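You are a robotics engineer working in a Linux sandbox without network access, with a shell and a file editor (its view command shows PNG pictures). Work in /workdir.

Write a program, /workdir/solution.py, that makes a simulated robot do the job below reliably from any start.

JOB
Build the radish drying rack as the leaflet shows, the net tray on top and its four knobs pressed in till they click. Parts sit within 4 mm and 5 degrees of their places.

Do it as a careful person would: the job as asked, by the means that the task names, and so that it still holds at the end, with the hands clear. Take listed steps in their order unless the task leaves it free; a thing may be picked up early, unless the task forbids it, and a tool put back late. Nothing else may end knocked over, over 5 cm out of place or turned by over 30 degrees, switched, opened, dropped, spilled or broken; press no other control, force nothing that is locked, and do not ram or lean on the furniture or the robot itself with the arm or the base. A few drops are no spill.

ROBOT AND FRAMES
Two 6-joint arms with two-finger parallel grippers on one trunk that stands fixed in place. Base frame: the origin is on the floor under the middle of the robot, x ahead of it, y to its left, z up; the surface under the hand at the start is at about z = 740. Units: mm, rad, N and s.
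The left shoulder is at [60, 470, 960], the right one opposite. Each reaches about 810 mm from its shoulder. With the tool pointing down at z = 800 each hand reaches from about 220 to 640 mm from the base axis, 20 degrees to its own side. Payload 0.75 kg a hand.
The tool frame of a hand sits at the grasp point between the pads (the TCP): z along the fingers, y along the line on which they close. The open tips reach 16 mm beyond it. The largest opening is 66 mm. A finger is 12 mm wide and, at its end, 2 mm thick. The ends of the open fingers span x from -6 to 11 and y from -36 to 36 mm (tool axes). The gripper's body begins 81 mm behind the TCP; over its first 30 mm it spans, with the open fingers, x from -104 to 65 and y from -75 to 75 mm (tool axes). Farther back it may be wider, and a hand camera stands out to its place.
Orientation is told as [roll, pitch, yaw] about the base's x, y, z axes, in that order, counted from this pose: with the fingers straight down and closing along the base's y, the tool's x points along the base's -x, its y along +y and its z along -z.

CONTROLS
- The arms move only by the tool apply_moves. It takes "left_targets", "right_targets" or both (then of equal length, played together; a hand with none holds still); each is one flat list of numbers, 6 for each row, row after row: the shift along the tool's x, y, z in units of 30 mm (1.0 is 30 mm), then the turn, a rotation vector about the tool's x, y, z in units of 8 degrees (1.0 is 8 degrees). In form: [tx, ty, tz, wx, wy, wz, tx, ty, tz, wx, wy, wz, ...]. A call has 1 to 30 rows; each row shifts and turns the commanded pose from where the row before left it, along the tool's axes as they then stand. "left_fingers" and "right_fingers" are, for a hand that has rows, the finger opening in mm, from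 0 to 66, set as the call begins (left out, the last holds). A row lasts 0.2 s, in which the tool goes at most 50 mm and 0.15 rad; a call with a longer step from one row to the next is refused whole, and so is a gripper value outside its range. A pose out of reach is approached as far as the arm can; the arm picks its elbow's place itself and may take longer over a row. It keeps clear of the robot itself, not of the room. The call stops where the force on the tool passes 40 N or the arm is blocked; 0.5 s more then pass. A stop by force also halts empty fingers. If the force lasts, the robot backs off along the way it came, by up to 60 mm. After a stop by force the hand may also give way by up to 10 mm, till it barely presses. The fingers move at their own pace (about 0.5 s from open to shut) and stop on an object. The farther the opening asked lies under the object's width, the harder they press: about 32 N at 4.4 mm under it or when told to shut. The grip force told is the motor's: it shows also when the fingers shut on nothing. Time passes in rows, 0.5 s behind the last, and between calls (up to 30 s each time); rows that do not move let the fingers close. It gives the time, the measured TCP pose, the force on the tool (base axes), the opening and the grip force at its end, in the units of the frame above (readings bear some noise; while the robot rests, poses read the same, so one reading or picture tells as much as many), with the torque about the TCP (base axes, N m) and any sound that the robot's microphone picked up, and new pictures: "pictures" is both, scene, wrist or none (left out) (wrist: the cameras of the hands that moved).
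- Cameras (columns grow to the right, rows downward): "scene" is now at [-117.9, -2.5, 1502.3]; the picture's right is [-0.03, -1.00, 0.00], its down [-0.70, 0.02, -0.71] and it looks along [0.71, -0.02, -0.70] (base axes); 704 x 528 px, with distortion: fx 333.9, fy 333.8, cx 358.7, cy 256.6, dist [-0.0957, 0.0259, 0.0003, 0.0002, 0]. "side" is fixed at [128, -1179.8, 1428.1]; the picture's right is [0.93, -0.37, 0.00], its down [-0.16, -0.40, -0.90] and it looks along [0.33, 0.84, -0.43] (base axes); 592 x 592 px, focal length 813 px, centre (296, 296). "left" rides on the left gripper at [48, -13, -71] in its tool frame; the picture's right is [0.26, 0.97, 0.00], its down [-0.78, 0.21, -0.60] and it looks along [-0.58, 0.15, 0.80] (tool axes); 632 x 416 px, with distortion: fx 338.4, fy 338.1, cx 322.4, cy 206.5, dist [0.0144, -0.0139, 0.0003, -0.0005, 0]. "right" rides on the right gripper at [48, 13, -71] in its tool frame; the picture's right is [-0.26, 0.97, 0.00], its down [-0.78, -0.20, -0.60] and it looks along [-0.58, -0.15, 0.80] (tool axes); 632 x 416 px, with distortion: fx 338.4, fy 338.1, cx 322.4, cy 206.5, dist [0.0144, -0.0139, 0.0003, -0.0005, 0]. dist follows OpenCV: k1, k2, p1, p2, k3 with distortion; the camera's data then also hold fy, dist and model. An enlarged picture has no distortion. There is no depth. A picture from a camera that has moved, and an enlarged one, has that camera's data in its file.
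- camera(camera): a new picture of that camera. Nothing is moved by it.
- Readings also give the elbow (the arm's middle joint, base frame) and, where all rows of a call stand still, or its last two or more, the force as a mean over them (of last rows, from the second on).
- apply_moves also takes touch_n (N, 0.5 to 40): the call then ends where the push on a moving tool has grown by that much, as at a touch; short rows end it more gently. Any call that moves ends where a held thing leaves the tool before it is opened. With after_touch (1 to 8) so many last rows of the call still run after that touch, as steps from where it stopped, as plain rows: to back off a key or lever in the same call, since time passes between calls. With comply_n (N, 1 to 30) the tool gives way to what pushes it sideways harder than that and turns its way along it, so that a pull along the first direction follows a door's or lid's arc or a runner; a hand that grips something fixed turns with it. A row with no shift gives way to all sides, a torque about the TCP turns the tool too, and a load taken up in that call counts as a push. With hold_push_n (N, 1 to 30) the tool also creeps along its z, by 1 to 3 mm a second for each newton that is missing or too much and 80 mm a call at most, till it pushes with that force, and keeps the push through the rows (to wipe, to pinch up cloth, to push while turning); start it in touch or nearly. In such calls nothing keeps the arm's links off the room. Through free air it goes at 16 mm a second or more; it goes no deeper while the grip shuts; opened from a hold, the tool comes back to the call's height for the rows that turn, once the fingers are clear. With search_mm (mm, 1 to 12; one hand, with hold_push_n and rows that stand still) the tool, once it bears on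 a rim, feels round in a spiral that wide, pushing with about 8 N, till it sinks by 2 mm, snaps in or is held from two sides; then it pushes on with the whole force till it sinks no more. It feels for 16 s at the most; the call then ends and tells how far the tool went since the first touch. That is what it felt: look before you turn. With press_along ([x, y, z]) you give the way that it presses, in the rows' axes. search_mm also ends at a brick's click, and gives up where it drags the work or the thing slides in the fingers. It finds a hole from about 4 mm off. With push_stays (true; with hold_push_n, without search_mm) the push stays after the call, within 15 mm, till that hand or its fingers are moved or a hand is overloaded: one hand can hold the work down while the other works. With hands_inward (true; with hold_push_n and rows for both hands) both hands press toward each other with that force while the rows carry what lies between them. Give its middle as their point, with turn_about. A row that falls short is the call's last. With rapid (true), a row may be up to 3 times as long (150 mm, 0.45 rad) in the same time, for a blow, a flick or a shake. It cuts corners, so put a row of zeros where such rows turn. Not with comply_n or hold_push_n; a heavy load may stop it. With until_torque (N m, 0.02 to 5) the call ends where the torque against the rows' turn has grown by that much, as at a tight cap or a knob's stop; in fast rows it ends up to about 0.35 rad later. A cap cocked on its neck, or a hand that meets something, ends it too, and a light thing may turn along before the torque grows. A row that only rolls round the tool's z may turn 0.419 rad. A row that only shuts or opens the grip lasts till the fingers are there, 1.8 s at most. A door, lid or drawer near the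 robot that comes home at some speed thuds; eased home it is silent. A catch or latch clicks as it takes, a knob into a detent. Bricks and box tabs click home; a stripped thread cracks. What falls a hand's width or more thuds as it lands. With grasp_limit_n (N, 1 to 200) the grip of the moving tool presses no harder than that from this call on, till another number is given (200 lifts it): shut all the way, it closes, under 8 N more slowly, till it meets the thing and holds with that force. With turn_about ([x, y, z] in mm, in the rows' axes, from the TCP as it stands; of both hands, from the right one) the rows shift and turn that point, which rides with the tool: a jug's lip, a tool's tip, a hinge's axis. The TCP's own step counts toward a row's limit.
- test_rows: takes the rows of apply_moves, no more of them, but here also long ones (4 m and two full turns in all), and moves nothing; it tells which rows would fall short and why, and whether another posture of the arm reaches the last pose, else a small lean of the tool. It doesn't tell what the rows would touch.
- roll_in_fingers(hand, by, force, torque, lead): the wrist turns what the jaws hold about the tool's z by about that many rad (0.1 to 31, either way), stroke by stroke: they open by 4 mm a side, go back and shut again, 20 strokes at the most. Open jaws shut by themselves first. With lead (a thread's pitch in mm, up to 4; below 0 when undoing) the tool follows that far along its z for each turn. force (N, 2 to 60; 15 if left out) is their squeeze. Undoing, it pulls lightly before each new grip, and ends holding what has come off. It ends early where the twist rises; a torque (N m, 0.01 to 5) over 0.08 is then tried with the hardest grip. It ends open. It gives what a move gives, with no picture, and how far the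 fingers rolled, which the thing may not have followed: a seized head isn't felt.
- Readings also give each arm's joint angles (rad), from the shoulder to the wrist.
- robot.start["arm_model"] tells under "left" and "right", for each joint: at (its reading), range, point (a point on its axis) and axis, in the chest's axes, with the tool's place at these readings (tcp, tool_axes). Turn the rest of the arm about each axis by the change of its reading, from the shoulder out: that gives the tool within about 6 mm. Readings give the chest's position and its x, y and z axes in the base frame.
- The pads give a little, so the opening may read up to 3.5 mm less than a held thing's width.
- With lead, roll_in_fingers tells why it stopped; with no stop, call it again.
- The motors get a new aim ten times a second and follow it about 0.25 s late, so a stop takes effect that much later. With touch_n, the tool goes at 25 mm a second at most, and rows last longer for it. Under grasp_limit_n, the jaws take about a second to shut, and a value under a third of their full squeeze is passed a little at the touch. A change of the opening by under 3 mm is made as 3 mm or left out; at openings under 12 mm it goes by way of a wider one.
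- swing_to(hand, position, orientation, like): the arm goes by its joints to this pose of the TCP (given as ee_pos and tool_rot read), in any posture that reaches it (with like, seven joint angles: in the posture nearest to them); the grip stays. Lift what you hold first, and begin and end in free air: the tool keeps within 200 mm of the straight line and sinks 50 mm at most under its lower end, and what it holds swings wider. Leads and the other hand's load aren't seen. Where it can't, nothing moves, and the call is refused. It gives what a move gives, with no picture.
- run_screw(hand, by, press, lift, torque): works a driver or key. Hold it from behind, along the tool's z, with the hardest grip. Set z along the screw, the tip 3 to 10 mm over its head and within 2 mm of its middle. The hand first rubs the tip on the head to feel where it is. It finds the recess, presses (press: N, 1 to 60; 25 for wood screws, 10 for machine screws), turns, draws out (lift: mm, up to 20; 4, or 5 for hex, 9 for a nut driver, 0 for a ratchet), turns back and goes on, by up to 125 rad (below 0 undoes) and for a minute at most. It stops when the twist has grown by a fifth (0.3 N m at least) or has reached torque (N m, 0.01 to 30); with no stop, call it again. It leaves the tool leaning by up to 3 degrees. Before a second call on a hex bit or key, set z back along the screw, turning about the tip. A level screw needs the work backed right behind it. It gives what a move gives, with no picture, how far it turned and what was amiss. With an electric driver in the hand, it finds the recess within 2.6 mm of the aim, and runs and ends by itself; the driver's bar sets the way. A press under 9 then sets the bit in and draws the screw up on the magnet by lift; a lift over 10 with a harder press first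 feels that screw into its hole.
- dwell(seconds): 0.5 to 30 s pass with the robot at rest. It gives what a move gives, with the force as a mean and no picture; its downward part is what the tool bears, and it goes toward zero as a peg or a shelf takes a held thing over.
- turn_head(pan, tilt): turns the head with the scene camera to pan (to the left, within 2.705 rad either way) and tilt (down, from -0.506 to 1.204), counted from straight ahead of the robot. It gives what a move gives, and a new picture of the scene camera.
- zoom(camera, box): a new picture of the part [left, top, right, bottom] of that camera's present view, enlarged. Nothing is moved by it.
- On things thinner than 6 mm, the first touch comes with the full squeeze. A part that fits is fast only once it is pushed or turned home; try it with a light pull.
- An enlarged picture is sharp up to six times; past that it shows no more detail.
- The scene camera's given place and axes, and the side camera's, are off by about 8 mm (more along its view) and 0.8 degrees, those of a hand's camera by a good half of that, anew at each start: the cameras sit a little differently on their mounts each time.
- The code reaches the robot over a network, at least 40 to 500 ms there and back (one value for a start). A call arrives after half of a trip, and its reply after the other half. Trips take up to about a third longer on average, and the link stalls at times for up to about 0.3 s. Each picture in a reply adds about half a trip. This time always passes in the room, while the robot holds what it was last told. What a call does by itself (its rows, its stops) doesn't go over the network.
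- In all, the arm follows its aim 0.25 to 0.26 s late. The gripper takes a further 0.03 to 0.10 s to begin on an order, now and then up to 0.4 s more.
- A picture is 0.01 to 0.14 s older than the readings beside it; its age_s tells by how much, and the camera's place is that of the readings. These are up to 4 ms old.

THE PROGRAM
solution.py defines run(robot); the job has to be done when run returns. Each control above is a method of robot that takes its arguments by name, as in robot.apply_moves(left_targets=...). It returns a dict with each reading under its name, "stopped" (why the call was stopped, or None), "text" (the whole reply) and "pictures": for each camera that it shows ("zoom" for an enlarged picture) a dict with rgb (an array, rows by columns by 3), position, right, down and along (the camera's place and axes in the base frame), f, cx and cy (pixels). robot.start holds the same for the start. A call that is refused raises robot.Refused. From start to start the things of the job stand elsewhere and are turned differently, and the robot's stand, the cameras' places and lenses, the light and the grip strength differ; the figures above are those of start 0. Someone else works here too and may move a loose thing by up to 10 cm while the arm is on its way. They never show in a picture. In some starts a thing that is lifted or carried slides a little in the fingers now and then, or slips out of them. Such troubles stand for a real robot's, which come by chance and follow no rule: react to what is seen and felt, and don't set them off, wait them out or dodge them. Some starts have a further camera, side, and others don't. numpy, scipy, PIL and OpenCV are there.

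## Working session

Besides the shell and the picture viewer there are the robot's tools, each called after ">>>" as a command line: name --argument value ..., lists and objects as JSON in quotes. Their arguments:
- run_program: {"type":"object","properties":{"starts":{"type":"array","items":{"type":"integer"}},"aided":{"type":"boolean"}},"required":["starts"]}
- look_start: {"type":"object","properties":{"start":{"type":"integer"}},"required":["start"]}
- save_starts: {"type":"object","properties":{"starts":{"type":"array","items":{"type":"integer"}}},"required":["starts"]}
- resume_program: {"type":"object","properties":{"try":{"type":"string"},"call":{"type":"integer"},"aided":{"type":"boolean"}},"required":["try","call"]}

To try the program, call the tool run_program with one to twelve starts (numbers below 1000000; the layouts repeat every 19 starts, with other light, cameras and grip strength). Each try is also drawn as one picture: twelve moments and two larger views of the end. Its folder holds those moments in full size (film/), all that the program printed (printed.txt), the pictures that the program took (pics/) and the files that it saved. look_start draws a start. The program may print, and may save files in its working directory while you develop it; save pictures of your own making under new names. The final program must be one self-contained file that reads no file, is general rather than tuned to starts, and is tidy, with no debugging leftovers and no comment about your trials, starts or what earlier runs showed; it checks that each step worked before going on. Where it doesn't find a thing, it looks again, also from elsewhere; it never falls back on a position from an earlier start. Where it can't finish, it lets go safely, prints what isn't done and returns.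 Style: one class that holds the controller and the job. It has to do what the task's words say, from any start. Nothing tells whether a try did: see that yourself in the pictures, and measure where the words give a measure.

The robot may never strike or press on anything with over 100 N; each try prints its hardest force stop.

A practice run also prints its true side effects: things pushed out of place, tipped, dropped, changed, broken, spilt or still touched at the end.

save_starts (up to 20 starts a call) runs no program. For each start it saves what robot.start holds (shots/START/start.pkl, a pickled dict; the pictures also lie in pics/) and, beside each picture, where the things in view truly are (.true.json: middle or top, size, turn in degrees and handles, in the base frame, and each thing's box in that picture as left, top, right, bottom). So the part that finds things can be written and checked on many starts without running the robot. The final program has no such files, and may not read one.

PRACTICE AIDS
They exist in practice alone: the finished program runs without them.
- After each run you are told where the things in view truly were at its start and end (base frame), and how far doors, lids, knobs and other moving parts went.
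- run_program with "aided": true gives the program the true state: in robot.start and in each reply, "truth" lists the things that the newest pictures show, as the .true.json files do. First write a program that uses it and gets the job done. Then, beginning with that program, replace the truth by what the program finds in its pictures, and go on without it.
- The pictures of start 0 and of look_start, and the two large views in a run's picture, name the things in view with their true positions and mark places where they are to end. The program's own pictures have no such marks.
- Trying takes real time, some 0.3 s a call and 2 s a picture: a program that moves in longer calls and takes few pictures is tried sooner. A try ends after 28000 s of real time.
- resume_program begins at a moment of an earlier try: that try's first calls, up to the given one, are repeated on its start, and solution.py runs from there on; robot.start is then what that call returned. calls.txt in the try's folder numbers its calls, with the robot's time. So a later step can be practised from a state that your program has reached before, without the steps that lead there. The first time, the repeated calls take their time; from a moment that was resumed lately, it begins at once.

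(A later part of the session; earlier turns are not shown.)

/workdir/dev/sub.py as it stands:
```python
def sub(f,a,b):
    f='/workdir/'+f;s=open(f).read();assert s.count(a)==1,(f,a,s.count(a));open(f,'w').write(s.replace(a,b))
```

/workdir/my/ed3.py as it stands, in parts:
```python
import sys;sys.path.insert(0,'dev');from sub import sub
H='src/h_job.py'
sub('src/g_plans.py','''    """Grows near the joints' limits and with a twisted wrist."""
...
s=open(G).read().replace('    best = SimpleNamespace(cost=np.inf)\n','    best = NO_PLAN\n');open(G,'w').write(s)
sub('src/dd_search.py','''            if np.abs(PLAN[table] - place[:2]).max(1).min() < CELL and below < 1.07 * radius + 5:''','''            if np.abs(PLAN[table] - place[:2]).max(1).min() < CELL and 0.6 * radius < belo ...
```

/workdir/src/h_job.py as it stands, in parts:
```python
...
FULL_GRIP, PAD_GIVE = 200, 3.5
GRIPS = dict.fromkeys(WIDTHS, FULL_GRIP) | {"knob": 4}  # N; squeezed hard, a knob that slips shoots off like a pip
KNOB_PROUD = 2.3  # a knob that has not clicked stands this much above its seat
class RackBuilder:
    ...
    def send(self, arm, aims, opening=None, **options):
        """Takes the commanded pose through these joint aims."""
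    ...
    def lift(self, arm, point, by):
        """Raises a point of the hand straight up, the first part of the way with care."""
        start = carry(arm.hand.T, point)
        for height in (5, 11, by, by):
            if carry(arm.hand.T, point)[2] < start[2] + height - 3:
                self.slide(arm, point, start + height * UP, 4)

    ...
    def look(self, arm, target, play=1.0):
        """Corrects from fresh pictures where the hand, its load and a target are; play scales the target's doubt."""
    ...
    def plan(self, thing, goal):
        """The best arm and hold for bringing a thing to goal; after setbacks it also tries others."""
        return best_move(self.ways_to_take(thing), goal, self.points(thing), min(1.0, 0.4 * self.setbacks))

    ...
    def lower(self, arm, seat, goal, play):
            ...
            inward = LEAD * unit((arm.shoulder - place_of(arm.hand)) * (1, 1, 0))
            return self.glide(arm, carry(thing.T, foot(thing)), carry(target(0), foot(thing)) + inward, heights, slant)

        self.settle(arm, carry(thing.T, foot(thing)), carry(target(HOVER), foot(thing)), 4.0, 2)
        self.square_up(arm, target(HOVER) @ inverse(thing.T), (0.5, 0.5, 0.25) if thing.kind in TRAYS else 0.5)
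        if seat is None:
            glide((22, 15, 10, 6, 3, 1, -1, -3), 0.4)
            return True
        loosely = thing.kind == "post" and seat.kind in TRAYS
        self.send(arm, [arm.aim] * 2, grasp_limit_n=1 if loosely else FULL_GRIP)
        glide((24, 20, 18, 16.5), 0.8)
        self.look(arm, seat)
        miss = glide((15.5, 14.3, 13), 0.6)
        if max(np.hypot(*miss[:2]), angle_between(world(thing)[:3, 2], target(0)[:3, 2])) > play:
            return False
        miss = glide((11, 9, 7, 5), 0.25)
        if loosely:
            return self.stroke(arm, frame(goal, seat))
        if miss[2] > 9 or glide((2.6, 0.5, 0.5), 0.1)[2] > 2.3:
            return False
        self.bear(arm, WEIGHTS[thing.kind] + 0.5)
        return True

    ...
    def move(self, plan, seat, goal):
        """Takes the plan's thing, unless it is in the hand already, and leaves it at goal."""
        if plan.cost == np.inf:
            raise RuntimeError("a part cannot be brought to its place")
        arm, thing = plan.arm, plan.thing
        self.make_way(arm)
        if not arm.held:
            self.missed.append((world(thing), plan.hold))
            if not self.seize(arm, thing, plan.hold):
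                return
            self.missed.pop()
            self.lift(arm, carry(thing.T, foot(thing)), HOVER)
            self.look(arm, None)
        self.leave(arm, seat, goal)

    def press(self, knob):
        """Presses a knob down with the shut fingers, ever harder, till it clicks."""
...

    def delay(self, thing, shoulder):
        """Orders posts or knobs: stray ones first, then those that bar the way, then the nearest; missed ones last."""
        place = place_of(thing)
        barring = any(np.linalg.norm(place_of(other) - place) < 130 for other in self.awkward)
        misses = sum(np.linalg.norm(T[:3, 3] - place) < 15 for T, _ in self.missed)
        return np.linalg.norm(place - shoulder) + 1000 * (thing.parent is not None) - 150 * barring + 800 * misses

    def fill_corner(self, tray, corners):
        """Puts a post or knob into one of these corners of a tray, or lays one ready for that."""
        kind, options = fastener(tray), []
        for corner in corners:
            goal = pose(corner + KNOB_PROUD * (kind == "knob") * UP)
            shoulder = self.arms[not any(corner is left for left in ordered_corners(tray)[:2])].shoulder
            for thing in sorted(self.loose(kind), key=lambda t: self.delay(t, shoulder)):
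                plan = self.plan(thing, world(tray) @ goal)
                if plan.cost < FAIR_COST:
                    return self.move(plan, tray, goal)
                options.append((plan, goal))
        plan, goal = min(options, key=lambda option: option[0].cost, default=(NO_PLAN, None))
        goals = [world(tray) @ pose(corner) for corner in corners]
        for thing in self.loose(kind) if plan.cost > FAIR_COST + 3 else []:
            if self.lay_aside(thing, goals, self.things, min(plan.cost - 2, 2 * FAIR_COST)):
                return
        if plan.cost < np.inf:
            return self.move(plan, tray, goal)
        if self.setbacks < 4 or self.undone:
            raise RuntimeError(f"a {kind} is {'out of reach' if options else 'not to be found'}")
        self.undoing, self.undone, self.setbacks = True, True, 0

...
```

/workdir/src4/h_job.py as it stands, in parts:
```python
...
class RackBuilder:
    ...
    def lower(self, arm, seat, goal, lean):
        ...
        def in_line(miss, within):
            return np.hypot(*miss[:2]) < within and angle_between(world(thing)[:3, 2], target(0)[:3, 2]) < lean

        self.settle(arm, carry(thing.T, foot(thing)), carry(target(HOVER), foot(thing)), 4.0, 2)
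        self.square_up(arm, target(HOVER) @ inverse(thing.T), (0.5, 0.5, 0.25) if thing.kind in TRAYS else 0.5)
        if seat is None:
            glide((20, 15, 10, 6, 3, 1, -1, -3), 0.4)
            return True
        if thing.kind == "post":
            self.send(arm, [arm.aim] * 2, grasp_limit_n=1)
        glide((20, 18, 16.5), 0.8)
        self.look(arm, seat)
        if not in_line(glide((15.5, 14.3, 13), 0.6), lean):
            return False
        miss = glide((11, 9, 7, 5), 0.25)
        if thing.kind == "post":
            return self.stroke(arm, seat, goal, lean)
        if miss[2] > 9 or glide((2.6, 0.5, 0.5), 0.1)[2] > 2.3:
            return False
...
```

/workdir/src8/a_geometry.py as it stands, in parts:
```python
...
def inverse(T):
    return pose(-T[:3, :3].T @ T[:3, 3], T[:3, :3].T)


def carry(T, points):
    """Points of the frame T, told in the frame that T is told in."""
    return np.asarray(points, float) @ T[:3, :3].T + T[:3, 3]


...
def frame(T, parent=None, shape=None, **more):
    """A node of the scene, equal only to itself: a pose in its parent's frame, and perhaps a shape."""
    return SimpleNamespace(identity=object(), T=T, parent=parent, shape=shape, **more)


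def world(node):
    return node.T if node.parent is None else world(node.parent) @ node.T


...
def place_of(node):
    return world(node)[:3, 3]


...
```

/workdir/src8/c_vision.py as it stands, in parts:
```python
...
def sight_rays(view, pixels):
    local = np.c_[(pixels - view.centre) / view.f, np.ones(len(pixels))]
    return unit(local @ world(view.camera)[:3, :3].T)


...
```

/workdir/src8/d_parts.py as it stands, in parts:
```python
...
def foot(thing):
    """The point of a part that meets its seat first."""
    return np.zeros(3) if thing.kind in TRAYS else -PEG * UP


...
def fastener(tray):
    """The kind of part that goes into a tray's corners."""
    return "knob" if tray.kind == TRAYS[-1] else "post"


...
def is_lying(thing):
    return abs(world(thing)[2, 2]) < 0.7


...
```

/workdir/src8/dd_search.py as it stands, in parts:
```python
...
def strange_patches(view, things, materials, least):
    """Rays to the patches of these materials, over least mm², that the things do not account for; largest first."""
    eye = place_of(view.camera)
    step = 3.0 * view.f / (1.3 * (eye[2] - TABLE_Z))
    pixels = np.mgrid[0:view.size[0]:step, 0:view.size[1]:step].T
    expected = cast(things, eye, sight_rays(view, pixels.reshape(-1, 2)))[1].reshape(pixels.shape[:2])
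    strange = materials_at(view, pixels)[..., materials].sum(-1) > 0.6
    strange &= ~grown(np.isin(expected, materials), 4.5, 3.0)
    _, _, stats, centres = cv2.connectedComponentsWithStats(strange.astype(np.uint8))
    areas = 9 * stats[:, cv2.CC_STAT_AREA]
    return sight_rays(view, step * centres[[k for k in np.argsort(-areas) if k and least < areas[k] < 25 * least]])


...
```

```bash
cd /workdir && cat dev/dbg.py dev/w.py dev/replay.py dev/lib.py
```

```text
import pickle,time,traceback
np.set_printoptions(precision=1,suppress=True,linewidth=200)
def deg(x): return np.round(np.r_[x[:3],np.degrees(x[3:])],2)
class Log:
    def __init__(s,robot): s.robot=robot;s.log=[('start',{},robot.start)];s.start=robot.start;s.Refused=robot.Refused;s.truth=robot.start.get('truth');s.t=0
    def __getattr__(s,n):
        def f(**k):
            r=getattr(s.robot,n)(**k);s.log.append((n,k,r))
            if r.get('truth'): s.truth=r['truth']
            s.t=r.get('t',s.t)
            return r
        return f
    def save(s): pickle.dump(s.log,open('log.pkl','wb'))
LOG=open('dbg.txt','w')
def say(*a,**k):
    print(*a,*[f'{n}={np.round(v,2) if not isinstance(v,str) else v}' for n,v in k.items()],file=LOG,flush=True)
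def draw(view,groups,scale=1.5):
    im=cv2.resize(view.rgb.clip(0,255).astype(np.uint8),None,fx=scale,fy=scale,interpolation=cv2.INTER_CUBIC)
    for g in groups:
        if g.view is not view: continue
        ok=(g.weight>0)&(np.abs(edge_gaps(g))<1.3) if hasattr(g,'weight') else np.ones(len(g.points),bool)
        for p,o in zip(edge_pixels(g),ok):
            cv2.circle(im,tuple(int(x) for x in np.round(((p+.5)*scale-.5)*16)),14,(0,255,0) if o else (255,0,255),-1,cv2.LINE_AA,4)
    return im
def _note(self,tag,view=None,groups=(),**k):
    n=len(self.robot.log)-1
    say(f'[{n} {self.robot.t:.0f}s] {tag}',**k)
    if view is not None: cv2.imwrite(f'fit_{n:03d}_{tag.replace(" ","_")}.jpg',draw(view,groups)[...,::-1])
RackBuilder.note=_note
_fit=fit;LAST={}
def fit(views,things,free,wanted=None,search=True):
    g,l=_fit(views,things,free,wanted,search);LAST.update(views=views,groups=g,left=l);return g,l
def _n(s): return f'[{len(s.robot.log)-1} {s.robot.t:.0f}s]'
def _pic(s,tag):
    for k,v in enumerate(LAST.get('views',[])):
        cv2.imwrite(f'fit_{len(s.robot.log)-1:04d}_{tag.replace(" ","_")}{k or ""}.jpg',draw(v,LAST['groups'],1.5 if v.size[0]<800 else 1)[...,::-1],[1,80])
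def _r(v): return ' '.join(f'{x:.1f}' for x in v)
class X(RackBuilder):
    def advance(s):
        try: return super().advance()
        except Exception as e:
            tb=traceback.extract_tb(e.__traceback__)
            say(_n(s),'!!!',e,'<','<'.join(f.name for f in tb[::-1][:7]));s.errs=getattr(s,'errs',[])+[f'{len(s.robot.log)-1}:{e}'];raise
    def read(s,r):
        super().read(r)
        if r.get('heard') and hasattr(s.robot,'log'): say(_n(s),'HEARD',r['heard'])
    def survey(s):
        try: super().survey()
        finally:
            say(_n(s),'survey',str({k:s.missing(k) for k in COUNTS if s.missing(k)}),'; '.join(f'{t.kind} {place_of(t)[0]:.0f},{place_of(t)[1]:.0f},{place_of(t)[2]-740:.0f}' for t in s.things if t.parent is None),'built',len(family(s.things,of_kind(s.things,TRAYS[0])[0])) if s.things else 0)
    def calibrate_arm(s,arm,tray):
        super().calibrate_arm(arm,tray)
        res=[deg(untwist(inverse(modelled_pose(arm,q,arm.errors))@T)) for q,T,_ in arm.sightings]
        say(_n(s),'calibrated',arm.name,len(res),'res',_r(np.abs(res).max(0)) if res else '','err',_r(np.degrees(arm.errors[:6])),'|',_r(deg(arm.errors[6:12])))
    def check_hold(s,arm,view):
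        t=arm.held;h=t.T
        try: return super().check_hold(arm,view)
        finally:
            if not getattr(s,'_in',0): say(_n(s),'  hold',arm.name[0],_r(deg(untwist(t.T@inverse(h)))),f'a={agreement(LAST["groups"])[0]:.2f}/{agreement(LAST["groups"])[1]}');_pic(s,'hold')
            s._h=f' hold {_r(deg(untwist(t.T@inverse(h))))} a={agreement(LAST["groups"])[0]:.2f}/{agreement(LAST["groups"])[1]}'
    def look(s,arm,target,play=1.0):
        H=arm.hand.T;W=world(target) if target else None;s._h='';K=arm.held
        s._in=1
        try: return super().look(arm,target,play)
        finally:
            s._in=0
            g=LAST['groups'];rel=''
            if target:
                d=carry(inverse(arm.hand.T),place_of(target))-carry(inverse(H),W[:3,3])
                rel=f'{target.kind} rel {_r(arm.hand.T[:3,:3]@d)} moved {_r(place_of(target)-W[:3,3])} a={agreement(g,[target])[0]:.2f}/{agreement(g,[target])[1]} all={agreement(g)[0]:.2f}/{agreement(g)[1]}'
            if K and K.kind=='knob' and arm.held: s._h+=f' w={arm.width:.1f} tilt {angle_between(world(K)[:3,2],UP):.0f} '+s.truly(K).split('sway')[0]
            say(_n(s),'  look',arm.name[0],rel,s._h);_pic(s,target.kind if target else 'hold')
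    def move(s,plan,seat,goal):
        if plan.cost<np.inf: say(_n(s),'MOVE',plan.thing.kind,_r(place_of(plan.thing)),'->',_r(world(frame(goal,seat))[:3,3]),plan.arm.name,f'cost {plan.cost:.1f} tilt-in-hand {angle_between(plan.hold[:3,2],-UP):.0f}')
        super().move(plan,seat,goal)
    def set_base(s,b):
        say(_n(s),'BASE',_r(place_of(b)),f'{np.degrees(bearing(b.T[:,0])):.0f}')
        try: super().set_base(b)
        finally: say(_n(s),'  site',_r(s.site[:3,3]),f'{np.degrees(bearing(s.site[:,0])):.0f}','got',_r(place_of(b)),f'{np.degrees(bearing(world(b)[:,0])):.0f}')
    def put_back(s,arm):
        say(_n(s),'PUT BACK',arm.held.kind);super().put_back(arm)
    def lift(s,arm,point,by):
        n=len(s.robot.log);p=carry(arm.hand.T,point);super().lift(arm,point,by)
        say(_n(s),f'    lift n={len(s.robot.log)-n}',_r(carry(arm.hand.T,point)-p),'F',_r(arm.force))
    def set_fingers(s,arm,o,*a):
        super().set_fingers(arm,o,*a)
        if not o: say(_n(s),'  grip',f'{arm.width:.1f}')
    def settle(s,arm,point,goal,*a):
        n=len(s.robot.log);r=super().settle(arm,point,goal,*a)
        say(_n(s),f'    settle z={goal[2]-740:.1f} n={len(s.robot.log)-n} off',_r(carry(arm.hand.T,point)-goal),'F',_r(arm.force));return r
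    def glide(s,arm,point,goal,heights,slant):
        n=len(s.robot.log);e0=carry(arm.hand.T,point)-goal;r=super().glide(arm,point,goal,heights,slant)
        say(_n(s),f'    glide n={len(s.robot.log)-n} from',_r(e0),'to',_r(r),'F',_r(arm.force));return r
    def truly(s,thing):
        if not s.robot.truth: return ''
        p=carry(world(thing),(29 if thing.kind=='post' else 4 if thing.kind=='knob' else 16)*UP)
        c=[t for t in s.robot.truth if thing.kind in t['name']]
        if not c: return ''
        t=min(c,key=lambda t:np.linalg.norm(t['centre']-p))
        return f"t{t['tilt']} z{t['centre'][2]:.0f} sway "+''.join(str(min(9,u['tilt'])) for u in s.robot.truth if 'post' in u['name'] and u is not t and np.linalg.norm(u['centre'][:2]-s.site[:2,3])<140 and u['centre'][2]>795)
    def bear(s,arm,f):
        p=place_of(arm.hand);a=s.truly(arm.held);super().bear(arm,f)
        say(_n(s),'    bear',arm.held.kind,'went',_r(place_of(arm.hand)-p),'F',_r(arm.force),a,'->',s.truly(arm.held))
    def stroke(s,arm,socket):
        s._p=place_of(arm.hand);r=super().stroke(arm,socket)
        say(_n(s),'    STROKE',r,'F',_r(arm.force));return r
    def see_lean(s,arm,socket):
        r=super().see_lean(arm,socket);g=LAST['groups']
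        say(_n(s),f'    LEAN {r:.1f} true',s.truly(arm.held),'went',_r(place_of(arm.hand)-s._p),f'level {grip_on(arm.held)[2]:.0f} a={agreement(g,[arm.held])[0]:.2f} all={agreement(g)[0]:.2f}');_pic(s,'lean');return r
    def see_neighbours(s,arm,view,thing):
        P=[t.T for t in s.things];super().see_neighbours(arm,view,thing)
        for t,T in zip(s.things,P):
            if t.T is not T: say(_n(s),'    neighbour',t.kind,_r(deg(untwist(inverse(T)@t.T))))
    def seize(s,arm,thing,hold):
        r=super().seize(arm,thing,hold)
        if not r: say(_n(s),'  NO ROOM')
        return r
    def calibrate_camera(s,arm,views):
        super().calibrate_camera(arm,views);say(_n(s),'  mount',_r(arm.camera.T[:3,3]-MOUNTS[arm.name][:3]))
    def square_up(s,arm,T,tol):
        n=len(s.robot.log);super().square_up(arm,T,tol)
        say(_n(s),f'    square n={len(s.robot.log)-n} off',_r(np.degrees(rotation_vector(T[:3,:3]@arm.hand.T[:3,:3].T))))
    def lower(s,arm,seat,goal,lean):
        r=super().lower(arm,seat,goal,lean);say(_n(s),'  lower',bool(r),_r(deg(untwist(inverse(world(frame(goal,seat)))@world(arm.held)))));return r
    def leave(s,arm,seat,goal):
        t=arm.held;super().leave(arm,seat,goal)
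        if seat: say(_n(s),'  left','OK' if t.parent is seat else 'NOT SEATED',_r(carry(inverse(world(seat)),place_of(t))),f'tilt {angle_between(world(t)[:3,2],world(seat)[:3,2]):.1f}')
    def press(s,k):
        say(_n(s),'PRESS',_r(place_of(k)),f'z0={k.T[2,3]:.1f}')
        try: super().press(k)
        finally: say(_n(s),'  pressed',f'F {max(r[a.name+"_ft_force"][2] for _,_,r in s.robot.log[-9:] if "t" in r and "left_ft_force" in r for a in s.arms):.1f}')
def run(robot):
    rb=Log(robot);x=X(rb);t0=time.process_time()
    try: x.work()
    except Exception: say(traceback.format_exc());print(traceback.format_exc())
    finally:
        print(f'{len(rb.log)} calls {rb.t:.0f}s cpu {time.process_time()-t0:.0f}',*getattr(x,'errs',[]),sep=' | ')
        for _,_,r in rb.log[1:]:
            for p in r.get('pictures',{}).values(): p['rgb']=cv2.imencode('.png',p['rgb'])[1]
        rb.save()
def _see_prop(s,arm,view,post):
    p=place_of(post);RackBuilder.see_prop(s,arm,view,post)
    say(_n(s),'    prop',f'pitch {np.degrees(np.arcsin(post.T[2,2])):.0f}',_r(place_of(post)-p))
X.see_prop=_see_prop
# replays a try offline up to a call, with the try's own code; gives the builder and the module's globals
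import glob,pickle,os,sys,cv2,numpy as np,types,tempfile
class Stop(BaseException): pass
def decode(r):
    r=dict(r);r['pictures']={k:dict(p,rgb=cv2.imdecode(p['rgb'],1) if p['rgb'].ndim<3 else p['rgb']) for k,p in r.get('pictures',{}).items()};return r
def state(d,N):
    D=glob.glob(f'/workdir/runs/{d}*')[0];f=f'{D}/state_{N}.pkl'
    if os.path.exists(f): return pickle.load(open(f,'rb'))
    log=pickle.load(open(D+'/log.pkl','rb'));cwd=os.getcwd();os.chdir(tempfile.mkdtemp())
    G={'__name__':'x'};exec(open(D+'/solution.py').read(),G)
    class Fake:
        start=log[0][2];Refused=KeyError;n=0
        def __getattr__(s,name):
            def g(**k):
                Fake.n+=1
                if Fake.n>N: raise Stop
                assert log[Fake.n][0]==name,(Fake.n,name,log[Fake.n][0])
                return decode(log[Fake.n][2])
            return g
    b=G['RackBuilder'](Fake())
    try: b.work()
    except Stop: pass
    os.chdir(cwd);st={k:v for k,v in b.__dict__.items() if k!='robot'};pickle.dump(st,open(f,'wb'));return st
def collect(d,method='look'):
    """States (and arguments) just before each call of a method, with the number of calls made by then."""
    D=glob.glob(f'/workdir/runs/{d}*')[0];f=f'{D}/states_{method}.pkl'
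    if os.path.exists(f): return pickle.load(open(f,'rb'))
    log=pickle.load(open(D+'/log.pkl','rb'));cwd=os.getcwd();os.chdir(tempfile.mkdtemp())
    G={'__name__':'x'};exec(open(D+'/solution.py').read(),G);out=[]
    class Fake:
        start=log[0][2];Refused=KeyError;n=0
        def __getattr__(s,name):
            def g(**k):
                Fake.n+=1
                if Fake.n>=len(log) or log[Fake.n][0]!=name: raise Stop
                return decode(log[Fake.n][2])
            return g
    B=G['RackBuilder'];orig=getattr(B,method)
    def hook(s,*a,**k):
        out.append((Fake.n,pickle.dumps(({k:v for k,v in s.__dict__.items() if k not in('robot','head_picture')},a))));return orig(s,*a,**k)
    setattr(B,method,hook)
    try: B(Fake()).work()
    except Stop: pass
    os.chdir(cwd);pickle.dump(out,open(f,'wb'));return out
if __name__=='__main__':
    for d in sys.argv[1:]: print(d,len(collect(d)))
import glob,time,pickle,json,sys
import os
for _p in sorted(glob.glob(os.environ.get('SRC','/workdir/src')+'/*.py')): exec(compile(open(_p).read(),_p,'exec'))
np.set_printoptions(precision=2,suppress=True,linewidth=170)
def draw(view,groups,scale=2):
    im=cv2.resize(view.rgb.clip(0,255).astype(np.uint8),None,fx=scale,fy=scale,interpolation=cv2.INTER_CUBIC)
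    for g in groups:
        if g.view is not view: continue
        ok=(g.weight>0)&(np.abs(edge_gaps(g))<1.3) if hasattr(g,'weight') else np.ones(len(g.points),bool)
        for p,o in zip(edge_pixels(g),ok):
            cv2.circle(im,tuple(int(x) for x in np.round(((p+.5)*scale-.5)*16)),14 if scale<3 else 24,(0,255,0) if o else (255,0,255),-1,cv2.LINE_AA,4)
    return im
def mont(ims,n,path,scale=1):
    h=max(i.shape[0] for i in ims);w=max(i.shape[1] for i in ims)
    ims=[np.pad(i,((0,h-i.shape[0]),(0,w-i.shape[1]),(0,0))) for i in ims]
    while len(ims)%n: ims.append(ims[0]*0)
    m=np.vstack([np.hstack(ims[i:i+n]) for i in range(0,len(ims),n)])
    if scale!=1: m=cv2.resize(m,None,fx=scale,fy=scale,interpolation=cv2.INTER_AREA if scale<1 else cv2.INTER_CUBIC)
    cv2.imwrite(path,m[...,::-1])
def truth_things(T):
    out=[];seen=set()
    for t in T:
        c=np.array(t['centre']);a=np.radians(t['yaw']);n=t['name']
        if (n,tuple(c)) in seen: continue
        seen.add((n,tuple(c)))
        if 'tray' in n: out.append(part(n,pose(c-[0,0,16],about_z(a))))
        elif 'knob' in n:
            R=about_z(a+np.pi)@about_y(np.pi/2);out.append(part('knob',pose(c-4.5*R[:,2],R)))
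    P=np.array(sorted({tuple(t['centre']) for t in T if 'post' in t['name']}));dy=[o for o in out if o.kind=='drip tray'][0].T[1,3]
    for side in (P[P[:,1]>dy],P[P[:,1]<dy]):
        if len(side)<4: continue
        d=unit(side[-1]-side[0]);c=side.mean(0)-48*d
        b=part('board',pose([c[0],c[1],740],about_z(bearing(d))));out.append(b)
        for k in range(2,6): out.append(part('post',pose(HOLES[k]),b))
    return out
def shot(s):
    r=pickle.load(open(f'/workdir/shots/{s}/start.pkl','rb'));T=[]
    for f in sorted(glob.glob(f'/workdir/shots/{s}/pics/*.true.json')):
        t=json.load(open(f));T+=t if isinstance(t,list) else t['things']
    return r,truth_things(T)
```

```bash
cd /workdir && grep -n "MOVE\|survey\|BASE\|site\|!!!\|PUT\|PRESS" runs/081_start45/dbg.txt | cut -c1-260 | head -60
```

```text
1:[10 15s] survey {} net tray 539,-324,-0; slatted tray 487,481,0; drip tray 491,20,0; board 445,214,0; board 451,-168,0; knob 340,267,12; knob 344,32,12; knob 300,-250,12; knob 666,-112,12 built 1
18:[48 150s] survey {} net tray 539,-324,-0; slatted tray 487,481,0; drip tray 491,20,-0; board 445,214,-0; board 451,-168,0; knob 340,267,12; knob 344,32,12; knob 300,-250,12; knob 667,-112,12 built 1
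19:[48 150s] MOVE knob 344.2 32.3 751.6 -> 450.0 -540.0 751.6 right cost 1.3 tilt-in-hand 102
32:[78 229s] BASE 490.9 19.5 740.0 -73
38:[90 281s]   site 460.0 10.0 740.0 90 got 462.1 9.4 740.0 -89
39:[95 288s] survey {} net tray 539,-324,0; slatted tray 487,481,0; drip tray 462,10,0; board 445,214,-0; board 452,-168,0; knob 340,266,12; knob 447,-547,12; knob 300,-250,12; knob 667,-112,12 built 1
40:[95 288s] MOVE post 420.9 212.5 756.0 -> 526.9 122.0 772.0 left cost 1.0 tilt-in-hand 18
61:[133 344s] MOVE post 469.5 216.6 756.0 -> 391.2 118.7 772.0 left cost 0.9 tilt-in-hand 18
82:[168 383s] MOVE post 571.5 -168.4 756.0 -> 533.8 -96.8 772.0 right cost 1.2 tilt-in-hand 18
112:[221 449s] MOVE post 427.5 -168.2 756.0 -> 395.8 -101.5 772.0 right cost 0.9 tilt-in-hand 18
160:[305 539s] survey {} net tray 539,-324,0; slatted tray 487,481,0; drip tray 462,10,0; board 443,216,-0; board 453,-168,0; knob 340,267,12; knob 447,-547,12; knob 300,-250,12; knob 666,-112,12 built 5
161:[305 539s] MOVE slatted tray 486.8 480.8 740.0 -> 461.7 10.4 830.0 left cost 1.4 tilt-in-hand 12
189:[369 619s] survey {} net tray 539,-324,-0; drip tray 462,10,0; board 443,216,-0; board 453,-168,0; knob 340,267,12; knob 447,-547,12; knob 300,-250,12; knob 666,-112,12 built 6
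190:[369 619s] MOVE post 515.0 221.7 756.0 -> 527.2 121.9 862.0 left cost 0.9 tilt-in-hand 18
211:[405 672s] MOVE post 563.7 226.0 756.0 -> 391.5 119.8 861.9 left cost 0.8 tilt-in-hand 18
250:[473 746s] MOVE post 477.2 -168.1 756.0 -> 533.3 -96.9 862.6 right cost 1.2 tilt-in-hand 18
271:[506 794s] MOVE post 524.9 -169.0 756.0 -> 395.6 -102.2 862.0 right cost 1.0 tilt-in-hand 18
292:[548 859s] survey {} net tray 539,-324,0; drip tray 462,10,0; board 442,217,-0; board 453,-168,0; knob 340,267,12; knob 447,-547,12; knob 300,-250,12; knob 667,-113,12 built 10
293:[548 859s] MOVE net tray 539.3 -323.6 740.0 -> 461.9 10.3 920.0 right cost 1.9 tilt-in-hand 24
312:[593 932s] survey {} drip tray 462,10,0; board 442,217,-0; board 453,-168,0; knob 340,267,12; knob 447,-547,12; knob 300,-250,12; knob 667,-112,12 built 11
313:[593 932s] MOVE knob 339.8 266.5 751.7 -> 527.7 122.0 954.3 left cost 3.6 tilt-in-hand 102
333:[630 981s] PRESS 527.6 122.6 954.1 z0=33.8
340:[643 1003s] MOVE knob 299.9 -250.4 751.6 -> 392.3 119.6 954.3 right cost 3.2 tilt-in-hand 78
359:[679 1059s] PRESS 391.1 116.6 953.7 z0=33.7
366:[694 1091s] MOVE knob 447.3 -546.7 751.6 -> 532.9 -97.3 954.6 right cost 2.8 tilt-in-hand 90
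385:[731 1144s] PRESS 532.4 -98.9 953.8 z0=33.4
392:[748 1171s] !!! a knob is out of reach < fill_corner<advance<advance
393:[757 1192s] survey {} drip tray 462,11,0; board 442,217,-0; board 453,-168,0; knob 668,-111,12 built 14
394:[757 1192s] !!! a knob is out of reach < fill_corner<advance<advance
395:[764 1211s] survey {} drip tray 462,11,0; board 442,217,-0; board 453,-168,0; knob 667,-111,12 built 14
396:[764 1211s] !!! a knob is out of reach < fill_corner<advance<advance
397:[771 1230s] survey {} drip tray 462,11,0; board 443,217,-0; board 453,-168,-0; knob 667,-111,12 built 14
398:[771 1230s] !!! a knob is out of reach < fill_corner<advance<advance
399:[778 1248s] survey {} drip tray 462,11,0; board 443,217,-0; board 453,-168,-0; knob 666,-111,12 built 14
400:[778 1248s] MOVE net tray 462.1 10.6 920.0 -> 450.0 -380.0 740.0 right cost 2.0 tilt-in-hand 24
413:[817 1325s] survey {} net tray 449,-380,0; drip tray 462,11,0; board 442,217,0; board 453,-168,0; knob 667,-113,12 built 10
414:[817 1325s] MOVE post 526.9 122.3 862.0 -> 322.9 207.0 756.0 left cost 1.2 tilt-in-hand 18
442:[869 1385s] MOVE post 391.5 120.0 862.0 -> 372.2 210.7 756.0 left cost 1.1 tilt-in-hand 18
479:[933 1459s] MOVE post 532.7 -96.6 862.0 -> 333.1 -167.1 756.0 right cost 1.3 tilt-in-hand 18
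507:[984 1527s] MOVE post 396.2 -101.8 862.0 -> 418.8 214.7 756.0 left cost 1.8 tilt-in-hand 34
526:[1023 1584s] MOVE slatted tray 462.4 11.3 830.0 -> 450.0 400.0 740.0 left cost 1.5 tilt-in-hand 12
539:[1056 1634s] survey {} net tray 449,-380,0; slatted tray 450,400,0; drip tray 462,10,0; board 441,217,0; board 453,-168,0; knob 667,-112,12 built 5
540:[1056 1634s] MOVE post 526.9 122.1 772.0 -> 465.4 219.2 756.0 left cost 1.1 tilt-in-hand 18
559:[1091 1686s] MOVE post 391.8 119.3 772.0 -> 512.5 224.3 756.0 left cost 1.1 tilt-in-hand 18
578:[1127 1730s] MOVE post 533.8 -96.8 772.0 -> 560.4 229.3 756.0 left cost 5.9 tilt-in-hand 50
598:[1165 1778s] !!! the post is not where it was < look<look<leave<leave<move<move<lay_aside
599:[1184 1836s] survey {'post': 2} net tray 449,-380,0; slatted tray 450,400,0; drip tray 463,10,-0; board 453,-168,0; board 510,181,-0; knob 667,-112,12; post 532,122,9; post 478,140,9; post 568,232,9 built 2
600:[1184 1836s] MOVE knob 666.6 -111.8 751.6 -> 450.0 -580.0 751.6 right cost 12.2 tilt-in-hand 135
613:[1216 1886s] MOVE post 396.9 -101.6 772.0 -> 381.1 -167.9 756.0 right cost 1.1 tilt-in-hand 18
632:[1249 1936s] MOVE post 486.2 177.3 756.0 -> 527.7 119.9 772.0 left cost 1.2 tilt-in-hand 18
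634:[1252 1948s] !!! the post is not where it was < look<look<seize<seize<move<move<fill_corner
635:[1270 2005s] survey {'post': 2} net tray 449,-380,0; slatted tray 450,400,0; drip tray 462,10,0; board 452,-169,0; board 510,181,0; knob 448,-579,12; post 532,122,9; post 478,140,9; post 568,233,9 built 1
636:[1270 2005s] MOVE post 332.4 -168.1 756.0 -> 528.1 121.1 772.0 left cost 3.1 tilt-in-hand 34
675:[1340 2095s] MOVE post 381.5 -168.0 756.0 -> 392.8 118.7 772.0 right cost 1.8 tilt-in-hand 34
696:[1381 2154s] MOVE post 486.3 177.4 756.0 -> 396.0 -102.3 772.0 left cost 1.7 tilt-in-hand 34
698:[1385 2171s] !!! the post is not where it was < look<look<seize<seize<move<move<fill_corner
699:[1403 2228s] survey {'post': 1} net tray 449,-380,0; slatted tray 450,400,0; drip tray 462,10,0; board 452,-169,0; board 510,181,0; knob 448,-579,12; post 532,122,9; post 565,130,9; post 478,140,9; post 567,232,9; post 248,-127,9 built 2
700:[1403 2228s] MOVE post 486.4 177.3 756.0 -> 392.2 118.3 772.0 left cost 1.5 tilt-in-hand 0
702:[1406 2239s] !!! the post is not where it was < look<look<seize<seize<move<move<fill_corner
703:[1424 2295s] survey {'post': 1} net tray 449,-380,-0; slatted tray 450,400,0; drip tray 462,10,0; board 452,-169,0; board 510,181,0; knob 448,-579,12; post 532,122,9; post 565,130,9; post 478,140,9; post 568,232,9; post 248,-128,9 built 2
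```

```bash
cd /workdir && cat my/r1.py; for r in $(ls -d runs/0[67]*_start*); do s=${r##*start}; if [ $((s % 19)) = 7 ]; then echo $r; grep "MOVE knob\|BASE\|site\|!!!" $r/dbg.txt | cut -c1-120 | head -9; fi; done
```

```text
# offline rehearsal of the planning, with perfect arms and no pictures
import sys;sys.path.insert(0,'/workdir/dev')
import lib
from lib import *
lib.aim_for=lambda arm,q:q
class Fake:
    Refused=KeyboardInterrupt
    def __init__(s,r): s.start=r
class R(RackBuilder):
    def send(s,arm,aims,opening=None,**k):
        arm.aim=arm.q=aims[-1].copy();arm.hand.T=hand_pose(arm,arm.q);s.rows+=len(aims);arm.force=np.zeros(3)
        if opening is not None: arm.width=opening or (WIDTHS[s.cur.kind]-1)
    def slide(s,arm,point,goal,*a):
        s.send(arm,[s.reach(arm,shifted(arm.hand.T,goal-carry(arm.hand.T,point)))])
    def bear(s,*a): pass
    def look(s,*a): s.snapped=True
    def see_neighbours(s,*a): pass
    def hand_view(s,*a): pass
    def check_hold(s,*a): return 1
    def see_lean(s,*a): return 0
    def calibrate(s):
        s.park(*s.arms);s.calibrated=True
        for arm in s.arms:
            tray=min(of_kind(s.things,*TRAYS),key=lambda t:np.linalg.norm(place_of(t)-arm.shoulder));n=0
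            heading = bearing(place_of(tray) - arm.shoulder);near = max(0.0, np.linalg.norm((place_of(tray) - arm.shoulder)[:2]) - 500)
            for ahead,height,turn,tilt,roll in TRAY_LOOKOUTS: n+=s.visit(arm,pose(place_of(tray)+about_z(heading)@(ahead-near,0,height),leaning(heading+turn,tilt,roll)))
            s.out.append(f'cal{n}');s.park(arm)
    def survey(s):
        s.park(*s.arms);s.awkward=[k for k in of_kind(s.things,'knob','post') if k.parent is None];s.surveyed=True
    def move(s,plan,seat,goal):
        if plan.cost==np.inf: return super().move(plan,seat,goal)
        s.cur=plan.thing;tag=plan.thing.kind[0]+('' if seat else '@%.0f,%.0f'%tuple(goal[:2,3]))
        T=best_leaving(plan.arm,plan.thing.kind,plan.hold,world(frame(goal,seat)),s.points(plan.thing))[1];L=part(plan.thing.kind,plan.hold)
        M=[shoulder_load(joints_for(plan.arm,X),L)/1000 for X in (world(plan.thing)@inverse(plan.hold),T)]
        s.out.append(f'{tag}:{plan.arm.name[0].upper()}{plan.cost:.1f}'+(f'({M[0]:.1f}>{M[1]:.1f})' if max(M)>13.3 else ''))
        try: super().move(plan,seat,goal)
        except RuntimeError as e: s.out.append(f'!!{e}');raise
    def seize(s,arm,t,h):
        s.cur=t
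        if t.kind==TRAYS[0]: s.out.append('d%.0f,%.0f,%.0f>%.0f,%.0f,%.0f:'%(*t.T[:2,3],np.degrees(bearing(t.T[:,0]))%180,*s.site[:2,3],np.degrees(bearing(s.site[:,0]))%180)+arm.name[0])
        return super().seize(arm,t,h)
    def press(s,k):
        try: super().press(k)
        except RuntimeError as e: s.out.append(f'!!{e}');raise
for n in map(int,sys.argv[1:]):
    d=glob.glob(f'/workdir/runs/02[23]_start{19+n%19}')[0];b=R(Fake(pickle.load(open(d+'/log.pkl','rb'))[0][2]))
    st=pickle.load(open(d+'/state.pkl','rb'));st.pop('unchecked');st.pop('clicks',0);b.__dict__.update(st);b.out=[];b.rows=0;t0=time.time()
    tt=of_kind(shot(n%19)[1],'knob');off=np.mean([place_of(k) for k in of_kind(b.things,'knob')],0)-np.mean([place_of(k) for k in tt],0)
    for a in b.arms: a.errors[6:8]=off[:2];a.hand.T=hand_pose(a,a.q)
    if n>=19:
        rng=np.random.default_rng(n)
        for _ in range(300):
            t=rng.choice([t for t in b.things if t.parent is None and t.kind!='board']);T=t.T;a=rng.uniform(0,7);t.T=shifted(pose(T[:3,3],about_z(rng.uniform(-.3,.3))@T[:3,:3]),rng.uniform(40,100)*np.array([np.cos(a),np.sin(a),0]))
            P=skins([t]);c=((P[:,:2]-PLAN[0,0])/4).astype(int).clip(0,np.array(b.table.shape)-1)
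            if KDTree(b.points(t)[:,:2]).query(P[:,:2])[0].min()>15 and b.table[c[:,0],c[:,1]].all() and min(np.linalg.norm(place_of(t)-a.shoulder) for a in b.arms)<740: b.out.append(f'moved {t.kind} {place_of(t)[:2].round()}');break
            t.T=T
    b.work();print(n,f'{time.time()-t0:.0f}s',b.rows,*b.out,flush=True)
    pickle.dump((b.things,b.fence,b.arms),open(f'/tmp/end{n}.pkl','wb'))
    im=np.full((800,1600,3),255,np.uint8);im[np.kron(b.table,np.ones((4,4)))[:790,:1600].nonzero()]=230
    for P,c in ((b.fence,(255,0,0)),(skins(b.things),(0,0,0))):
        for p in P: cv2.circle(im,(int(p[1]+800),int(p[0]-170)),1,c,-1)
    cv2.imwrite(f'/workdir/my/plan_{n}.png',cv2.resize(im[::-1,::-1],None,fx=.5,fy=.5,interpolation=cv2.INTER_AREA))
runs/060_start83
runs/070_start102
[48 153s] MOVE knob 345.2 22.6 751.6 -> 310.0 100.0 751.6 left cost 0.8 tilt-in-hand 90
[72 214s] BASE 492.0 9.8 740.0 -73
[83 264s]   site 460.0 10.0 740.0 90 got 464.7 11.6 740.0 -88
[190 424s] MOVE knob 666.3 -121.8 751.6 -> 450.0 -560.0 751.6 right cost 9.3 tilt-in-hand 133
[277 563s] !!! the slatted tray is not where it was < look<look<seize<seize<move<move<stack
[396 742s] !!! the post is not where it was < look<look<leave<leave<move<move<fill_corner
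[517 925s] MOVE knob 341.7 257.6 751.6 -> 531.3 122.0 954.3 left cost 3.3 tilt-in-hand 102
[568 1010s] MOVE knob 318.1 99.2 751.7 -> 393.4 118.5 954.8 left cost 3.7 tilt-in-hand 51
[622 1096s] MOVE knob 300.5 -259.6 751.6 -> 535.9 -95.9 954.1 right cost 2.8 tilt-in-hand 90
runs/072_start121
[48 151s] MOVE knob 345.3 32.2 751.7 -> 450.0 -560.0 751.6 right cost 1.1 tilt-in-hand 102
[77 225s] BASE 492.3 21.6 740.0 -73
[80 266s]   site 460.0 25.0 740.0 90 got 492.3 21.6 740.0 -73
[80 266s] !!! the drip tray is not where it was < look<look<seize<seize<set_base<set_base<advance
[87 288s] BASE 592.0 22.9 740.0 -70
[101 344s]   site 460.0 10.0 740.0 90 got 460.8 8.5 740.0 -90
[537 935s] MOVE knob 338.2 267.1 751.6 -> 528.0 118.8 954.3 left cost 3.5 tilt-in-hand 102
[584 1007s] MOVE knob 304.8 -250.6 751.6 -> 391.7 117.5 954.5 right cost 3.0 tilt-in-hand 65
[659 1116s] MOVE knob 450.2 -559.2 751.6 -> 531.0 -99.3 954.5 right cost 2.7 tilt-in-hand 90
runs/072_start45
[48 148s] MOVE knob 344.0 32.0 751.6 -> 310.0 100.0 751.6 left cost 0.8 tilt-in-hand 90
[77 213s] BASE 491.0 19.4 740.0 -73
[88 261s]   site 460.0 10.0 740.0 90 got 461.6 9.0 740.0 -89
[493 796s] !!! the net tray is not where it was < look<look<seize<seize<move<move<stack
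[545 890s] MOVE knob 339.7 266.9 751.6 -> 526.8 120.1 954.3 left cost 3.4 tilt-in-hand 102
[592 958s] MOVE knob 302.2 102.4 751.6 -> 391.2 118.2 954.2 left cost 3.5 tilt-in-hand 51
[643 1034s] MOVE knob 300.0 -250.5 751.6 -> 531.1 -98.7 954.5 right cost 2.8 tilt-in-hand 90
[689 1110s] !!! a part cannot be brought to its place < move<move<fill_corner<advance<advance
[698 1131s] !!! a part cannot be brought to its place < move<move<fill_corner<advance<advance
runs/074_start121
[48 150s] MOVE knob 345.2 32.2 751.6 -> 450.0 -540.0 751.6 right cost 1.1 tilt-in-hand 102
[79 231s] BASE 492.3 21.7 740.0 -73
[82 272s]   site 460.0 25.0 740.0 90 got 489.1 28.8 740.0 -72
[82 272s] !!! the drip tray is not where it was < look<look<seize<seize<set_base<set_base<advance
[87 279s] BASE 559.8 51.5 740.0 -73
[98 332s]   site 460.0 25.0 740.0 90 got 459.3 24.7 740.0 -89
[228 504s] MOVE knob 669.0 -107.0 751.6 -> 470.0 -460.0 751.6 right cost 12.4 tilt-in-hand 133
[240 522s] !!! the knob lies askew in the right hand < move<move<lay_aside<clear_site<advance<advance
[264 578s] !!! the knob is not where it was < look<look<leave<leave<put_back<put_back<advance
runs/074_start45
[48 148s] MOVE knob 343.7 31.9 751.6 -> 450.0 -540.0 751.6 right cost 1.1 tilt-in-hand 102
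[81 229s] BASE 490.9 19.6 740.0 -73
[94 282s]   site 460.0 10.0 740.0 90 got 462.3 9.4 740.0 -89
[223 456s] MOVE knob 666.0 -112.1 751.6 -> 470.0 -460.0 751.6 right cost 16.1 tilt-in-hand 133
[299 569s] !!! the slatted tray is not where it was < look<look<seize<seize<move<move<stack
[538 889s] MOVE knob 339.7 266.9 751.6 -> 528.1 122.2 954.3 left cost 3.4 tilt-in-hand 102
[585 964s] MOVE knob 300.1 -250.3 751.6 -> 391.6 118.2 954.4 right cost 3.0 tilt-in-hand 65
[598 990s] !!! the knob slipped out of the right hand < send<drive<travel<leave<leave<move<move
[606 1002s] MOVE knob 314.7 -224.5 751.6 -> 391.9 117.9 954.3 right cost 3.2 tilt-in-hand 78
runs/075_start140
[45 149s] MOVE knob 345.8 33.0 751.6 -> 450.0 -540.0 751.6 right cost 1.1 tilt-in-hand 102
[76 227s] BASE 492.7 20.5 740.0 -73
[88 279s]   site 460.0 25.0 740.0 90 got 463.4 25.8 740.0 -89
[234 461s] MOVE knob 668.4 -110.6 751.7 -> 470.0 -460.0 751.6 right cost 14.4 tilt-in-hand 133
[574 911s] MOVE knob 341.7 268.5 751.6 -> 528.5 137.9 954.3 left cost 3.4 tilt-in-hand 102
[625 986s] MOVE knob 301.5 -249.1 751.6 -> 392.5 135.4 954.4 right cost 3.1 tilt-in-hand 78
[682 1076s] MOVE knob 451.7 -548.4 751.6 -> 534.1 -80.4 954.6 right cost 2.7 tilt-in-hand 90
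[734 1154s] MOVE knob 467.8 -466.8 751.6 -> 397.7 -85.4 954.7 right cost 2.6 tilt-in-hand 78
```

```bash
cd /workdir && cp -r src src9 && cat > /tmp/e1.py <<'EOF'
import sys;sys.path.insert(0,'dev')
from sub import sub
J='src/h_job.py'
sub(J,'{"knob": 4}  # N; squeezed hard, a knob that slips shoots off like a pip','{"knob": 8}  # N; squeezed hard, a knob that slips shoots off like a pip\nSLID_OUT = 5.0  # a lying part that has slid so far toward the fingertips is barely held')
sub(J,'''        loosely = thing.kind == "post" and seat.kind in TRAYS
        self.send(arm, [arm.aim] * 2, grasp_limit_n=1 if loosely else FULL_GRIP)
''','''        if thing.kind == "post":
            self.send(arm, [arm.aim] * 2, grasp_limit_n=1)
''')
sub(J,'''        if loosely:
            return self.stroke''','''        if thing.kind == "post":
            return self.stroke''')
sub(J,'''            self.lift(arm, carry(thing.T, foot(thing)), HOVER)
            self.look(arm, None)
''','''            self.lift(arm, carry(thing.T, foot(thing)), HOVER)
            self.look(arm, None)
            if is_lying(frame(thing.origin)) and (thing.T @ inverse(plan.hold))[2, 3] > SLID_OUT:
                seat, goal, self.surveyed = None, thing.origin, False
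''')
sub(J,'''    def delay(self, thing, shoulder):
        """Orders posts or knobs: stray ones first, then those that bar the way, then the nearest; missed ones last."""
        place = place_of(thing)
        barring = any(np.linalg.norm(place_of(other) - place) < 130 for other in self.awkward)
        misses = sum(np.linalg.norm(T[:3, 3] - place) < 15 for T, _ in self.missed)
        return np.linalg.norm(place - shoulder) + 1000 * (thing.parent is not None) - 150 * barring + 800 * misses
''','''    def hindrance(self, place):
        """How much a post at a place bars the way to the things that are still to be laid aside, from 0 to 1."""
        gap = min((np.linalg.norm(place_of(other) - place) for other in self.awkward), default=np.inf)
        return 1 - gap / 600 if gap < 180 else 0

    def delay(self, thing, shoulder):
        """Orders posts or knobs: stray ones first, then those that bar the way, then the nearest; missed ones last."""
        place = place_of(thing)
        misses = sum(np.linalg.norm(T[:3, 3] - place) < 15 for T, _ in self.missed)
        rank = (thing.parent is not None) - 0.7 * self.hindrance(place) + 0.8 * misses
        return 1000 * rank + np.linalg.norm(place - shoulder)
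''')
sub(J,'''        kind, options = fastener(tray), []
        for corner in corners:
''','''        kind, options = fastener(tray), []
        for corner in sorted(corners, key=lambda corner: kind == "post" and self.hindrance(carry(world(tray), corner))):
''')
S='src/dd_search.py'
sub(S,'''    """Rays to the patches of these materials, over least mm², that the things do not account for; largest first."""
''','''    """Rays to the patches of these materials, over least mm², that the things do not account for.

    The largest come first; then come the halves of each, for two parts that touch make one patch.
    """
''')
sub(S,'''    _, _, stats, centres = cv2.connectedComponentsWithStats(strange.astype(np.uint8))
    areas = 9 * stats[:, cv2.CC_STAT_AREA]
    return sight_rays(view, step * centres[[k for k in np.argsort(-areas) if k and least < areas[k] < 25 * least]])
''','''    count, labels = cv2.connectedComponents(strange.astype(np.uint8))
    patches = sorted((pixels[labels == k] for k in range(1, count)), key=len, reverse=True)
    patches = [patch for patch in patches if least < 9 * len(patch) < 25 * least]
    for patch in [patch for patch in patches if 9 * len(patch) > 4 * least]:
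        lengthwise = (patch - patch.mean(0)) @ np.linalg.eigh(np.cov(patch.T))[1][:, 1]
        patches += [patch[lengthwise < 0], patch[lengthwise >= 0]]
    return sight_rays(view, np.reshape([patch.mean(0) for patch in patches], (-1, 2)))
''')
EOF
python /tmp/e1.py && cat my/r3.py | head -40; grep -n "def sight_rays" -A12 src/c_vision.py; ls runs/081_start115 | grep -v "^fit_"
```

```text
# rehearsal on made-up layouts
import sys
src=open('/workdir/my/r1.py').read();exec(src[:src.index('for n in map(int')])
import io,contextlib
def made_up(n):
    d=glob.glob(f'/workdir/runs/02[23]_start{19+n%19}')[0];b=R(Fake(pickle.load(open(d+'/log.pkl','rb'))[0][2]))
    st=pickle.load(open(d+'/state.pkl','rb'));st.pop('unchecked');st.pop('clicks',0);b.__dict__.update(st);b.out=[];b.rows=0
    rng=np.random.default_rng(n);U=rng.uniform
    for a in b.arms: a.errors[6:8]=0;a.hand.T=hand_pose(a,a.q)
    def ok(new,things,gap):
        P=skins(new);c=((P[:,:2]-PLAN[0,0])/4).astype(int).clip(0,np.array(b.table.shape)-1)
        if not (~grown(~b.table,20))[c[:,0],c[:,1]].all(): return False
        if KDTree(obstacles(things,b.fence)[:,:2]).query(P[:,:2])[0].min()<gap: return False
        return all(gap_around(t.T,P)>gap for t in of_kind(things,*TRAYS)) and all(gap_around(t.T,skins(things))>gap for t in of_kind(new,*TRAYS))
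    while True:
        y=U(-130,190);things=[]
        def put(make,gap):
            for _ in range(60):
                new=make()
                if ok(new,things,gap): things.extend(new);return new[0]
        def tray(k,x,y): return [part(k,pose((x,y,740),about_z(U(0,np.pi))))]
        def board(y):
            B=part('board',pose((U(380,570),y,740),about_z(np.radians(rng.normal(0,6)))));return [B]+[part('post',pose(h),B) for h in HOLES[2:]]
        if not put(lambda:tray(TRAYS[0],U(460,600),y),10): continue
        L=put(lambda:board(y+U(140,250)),14);Rr=put(lambda:board(y-U(140,260)),14)
        if not L or not Rr: continue
        if not put(lambda:tray(TRAYS[1],U(450,700) if U()<.3 else U(450,560),min(620,L.T[1,3]+U(140,260))),14): continue
        if not put(lambda:tray(TRAYS[2],U(435,550),max(-540,Rr.T[1,3]-U(150,270))),14): continue
        def knob():
            p=np.array([U(260,470) if U()<.85 else U(470,700),y+U(-380,380),751.65])
            return [part('knob',laid(p,U(0,7)))] if min(np.linalg.norm((p-a.shoulder)[:2]) for a in b.arms)<700 else knob()
        if all(put(knob,14) for _ in range(4)): break
    b.things=things
    return b
if __name__=='__main__':
  for n in range(*map(int,sys.argv[1:3])):
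    b=made_up(n);t0=time.time();o=io.StringIO()
    with contextlib.redirect_stdout(o): b.work()
    print(n,'OK' if 'is built' in o.getvalue() else 'FAIL '+o.getvalue().strip()[-60:],f'{time.time()-t0:.0f}s',b.rows,*b.out,flush=True)
51:def sight_rays(view, pixels):
52-    local = np.c_[(pixels - view.centre) / view.f, np.ones(len(pixels))]
53-    return unit(local @ world(view.camera)[:3, :3].T)
54-
55-
56-def inside(view, pixels, margin=3):
57-    return np.all((pixels > margin) & (pixels < view.size - 1 - margin), axis=-1)
58-
59-
60-def sample(image, pixels):
61-    """Values of an image at a two-dimensional array of pixels."""
62-    return cv2.remap(image, pixels.astype(np.float32), None, cv2.INTER_LINEAR,
63-                     borderMode=cv2.BORDER_REPLICATE)
calls.txt
dbg.txt
film
film.png
log.pkl
pics
printed.txt
solution.py
```

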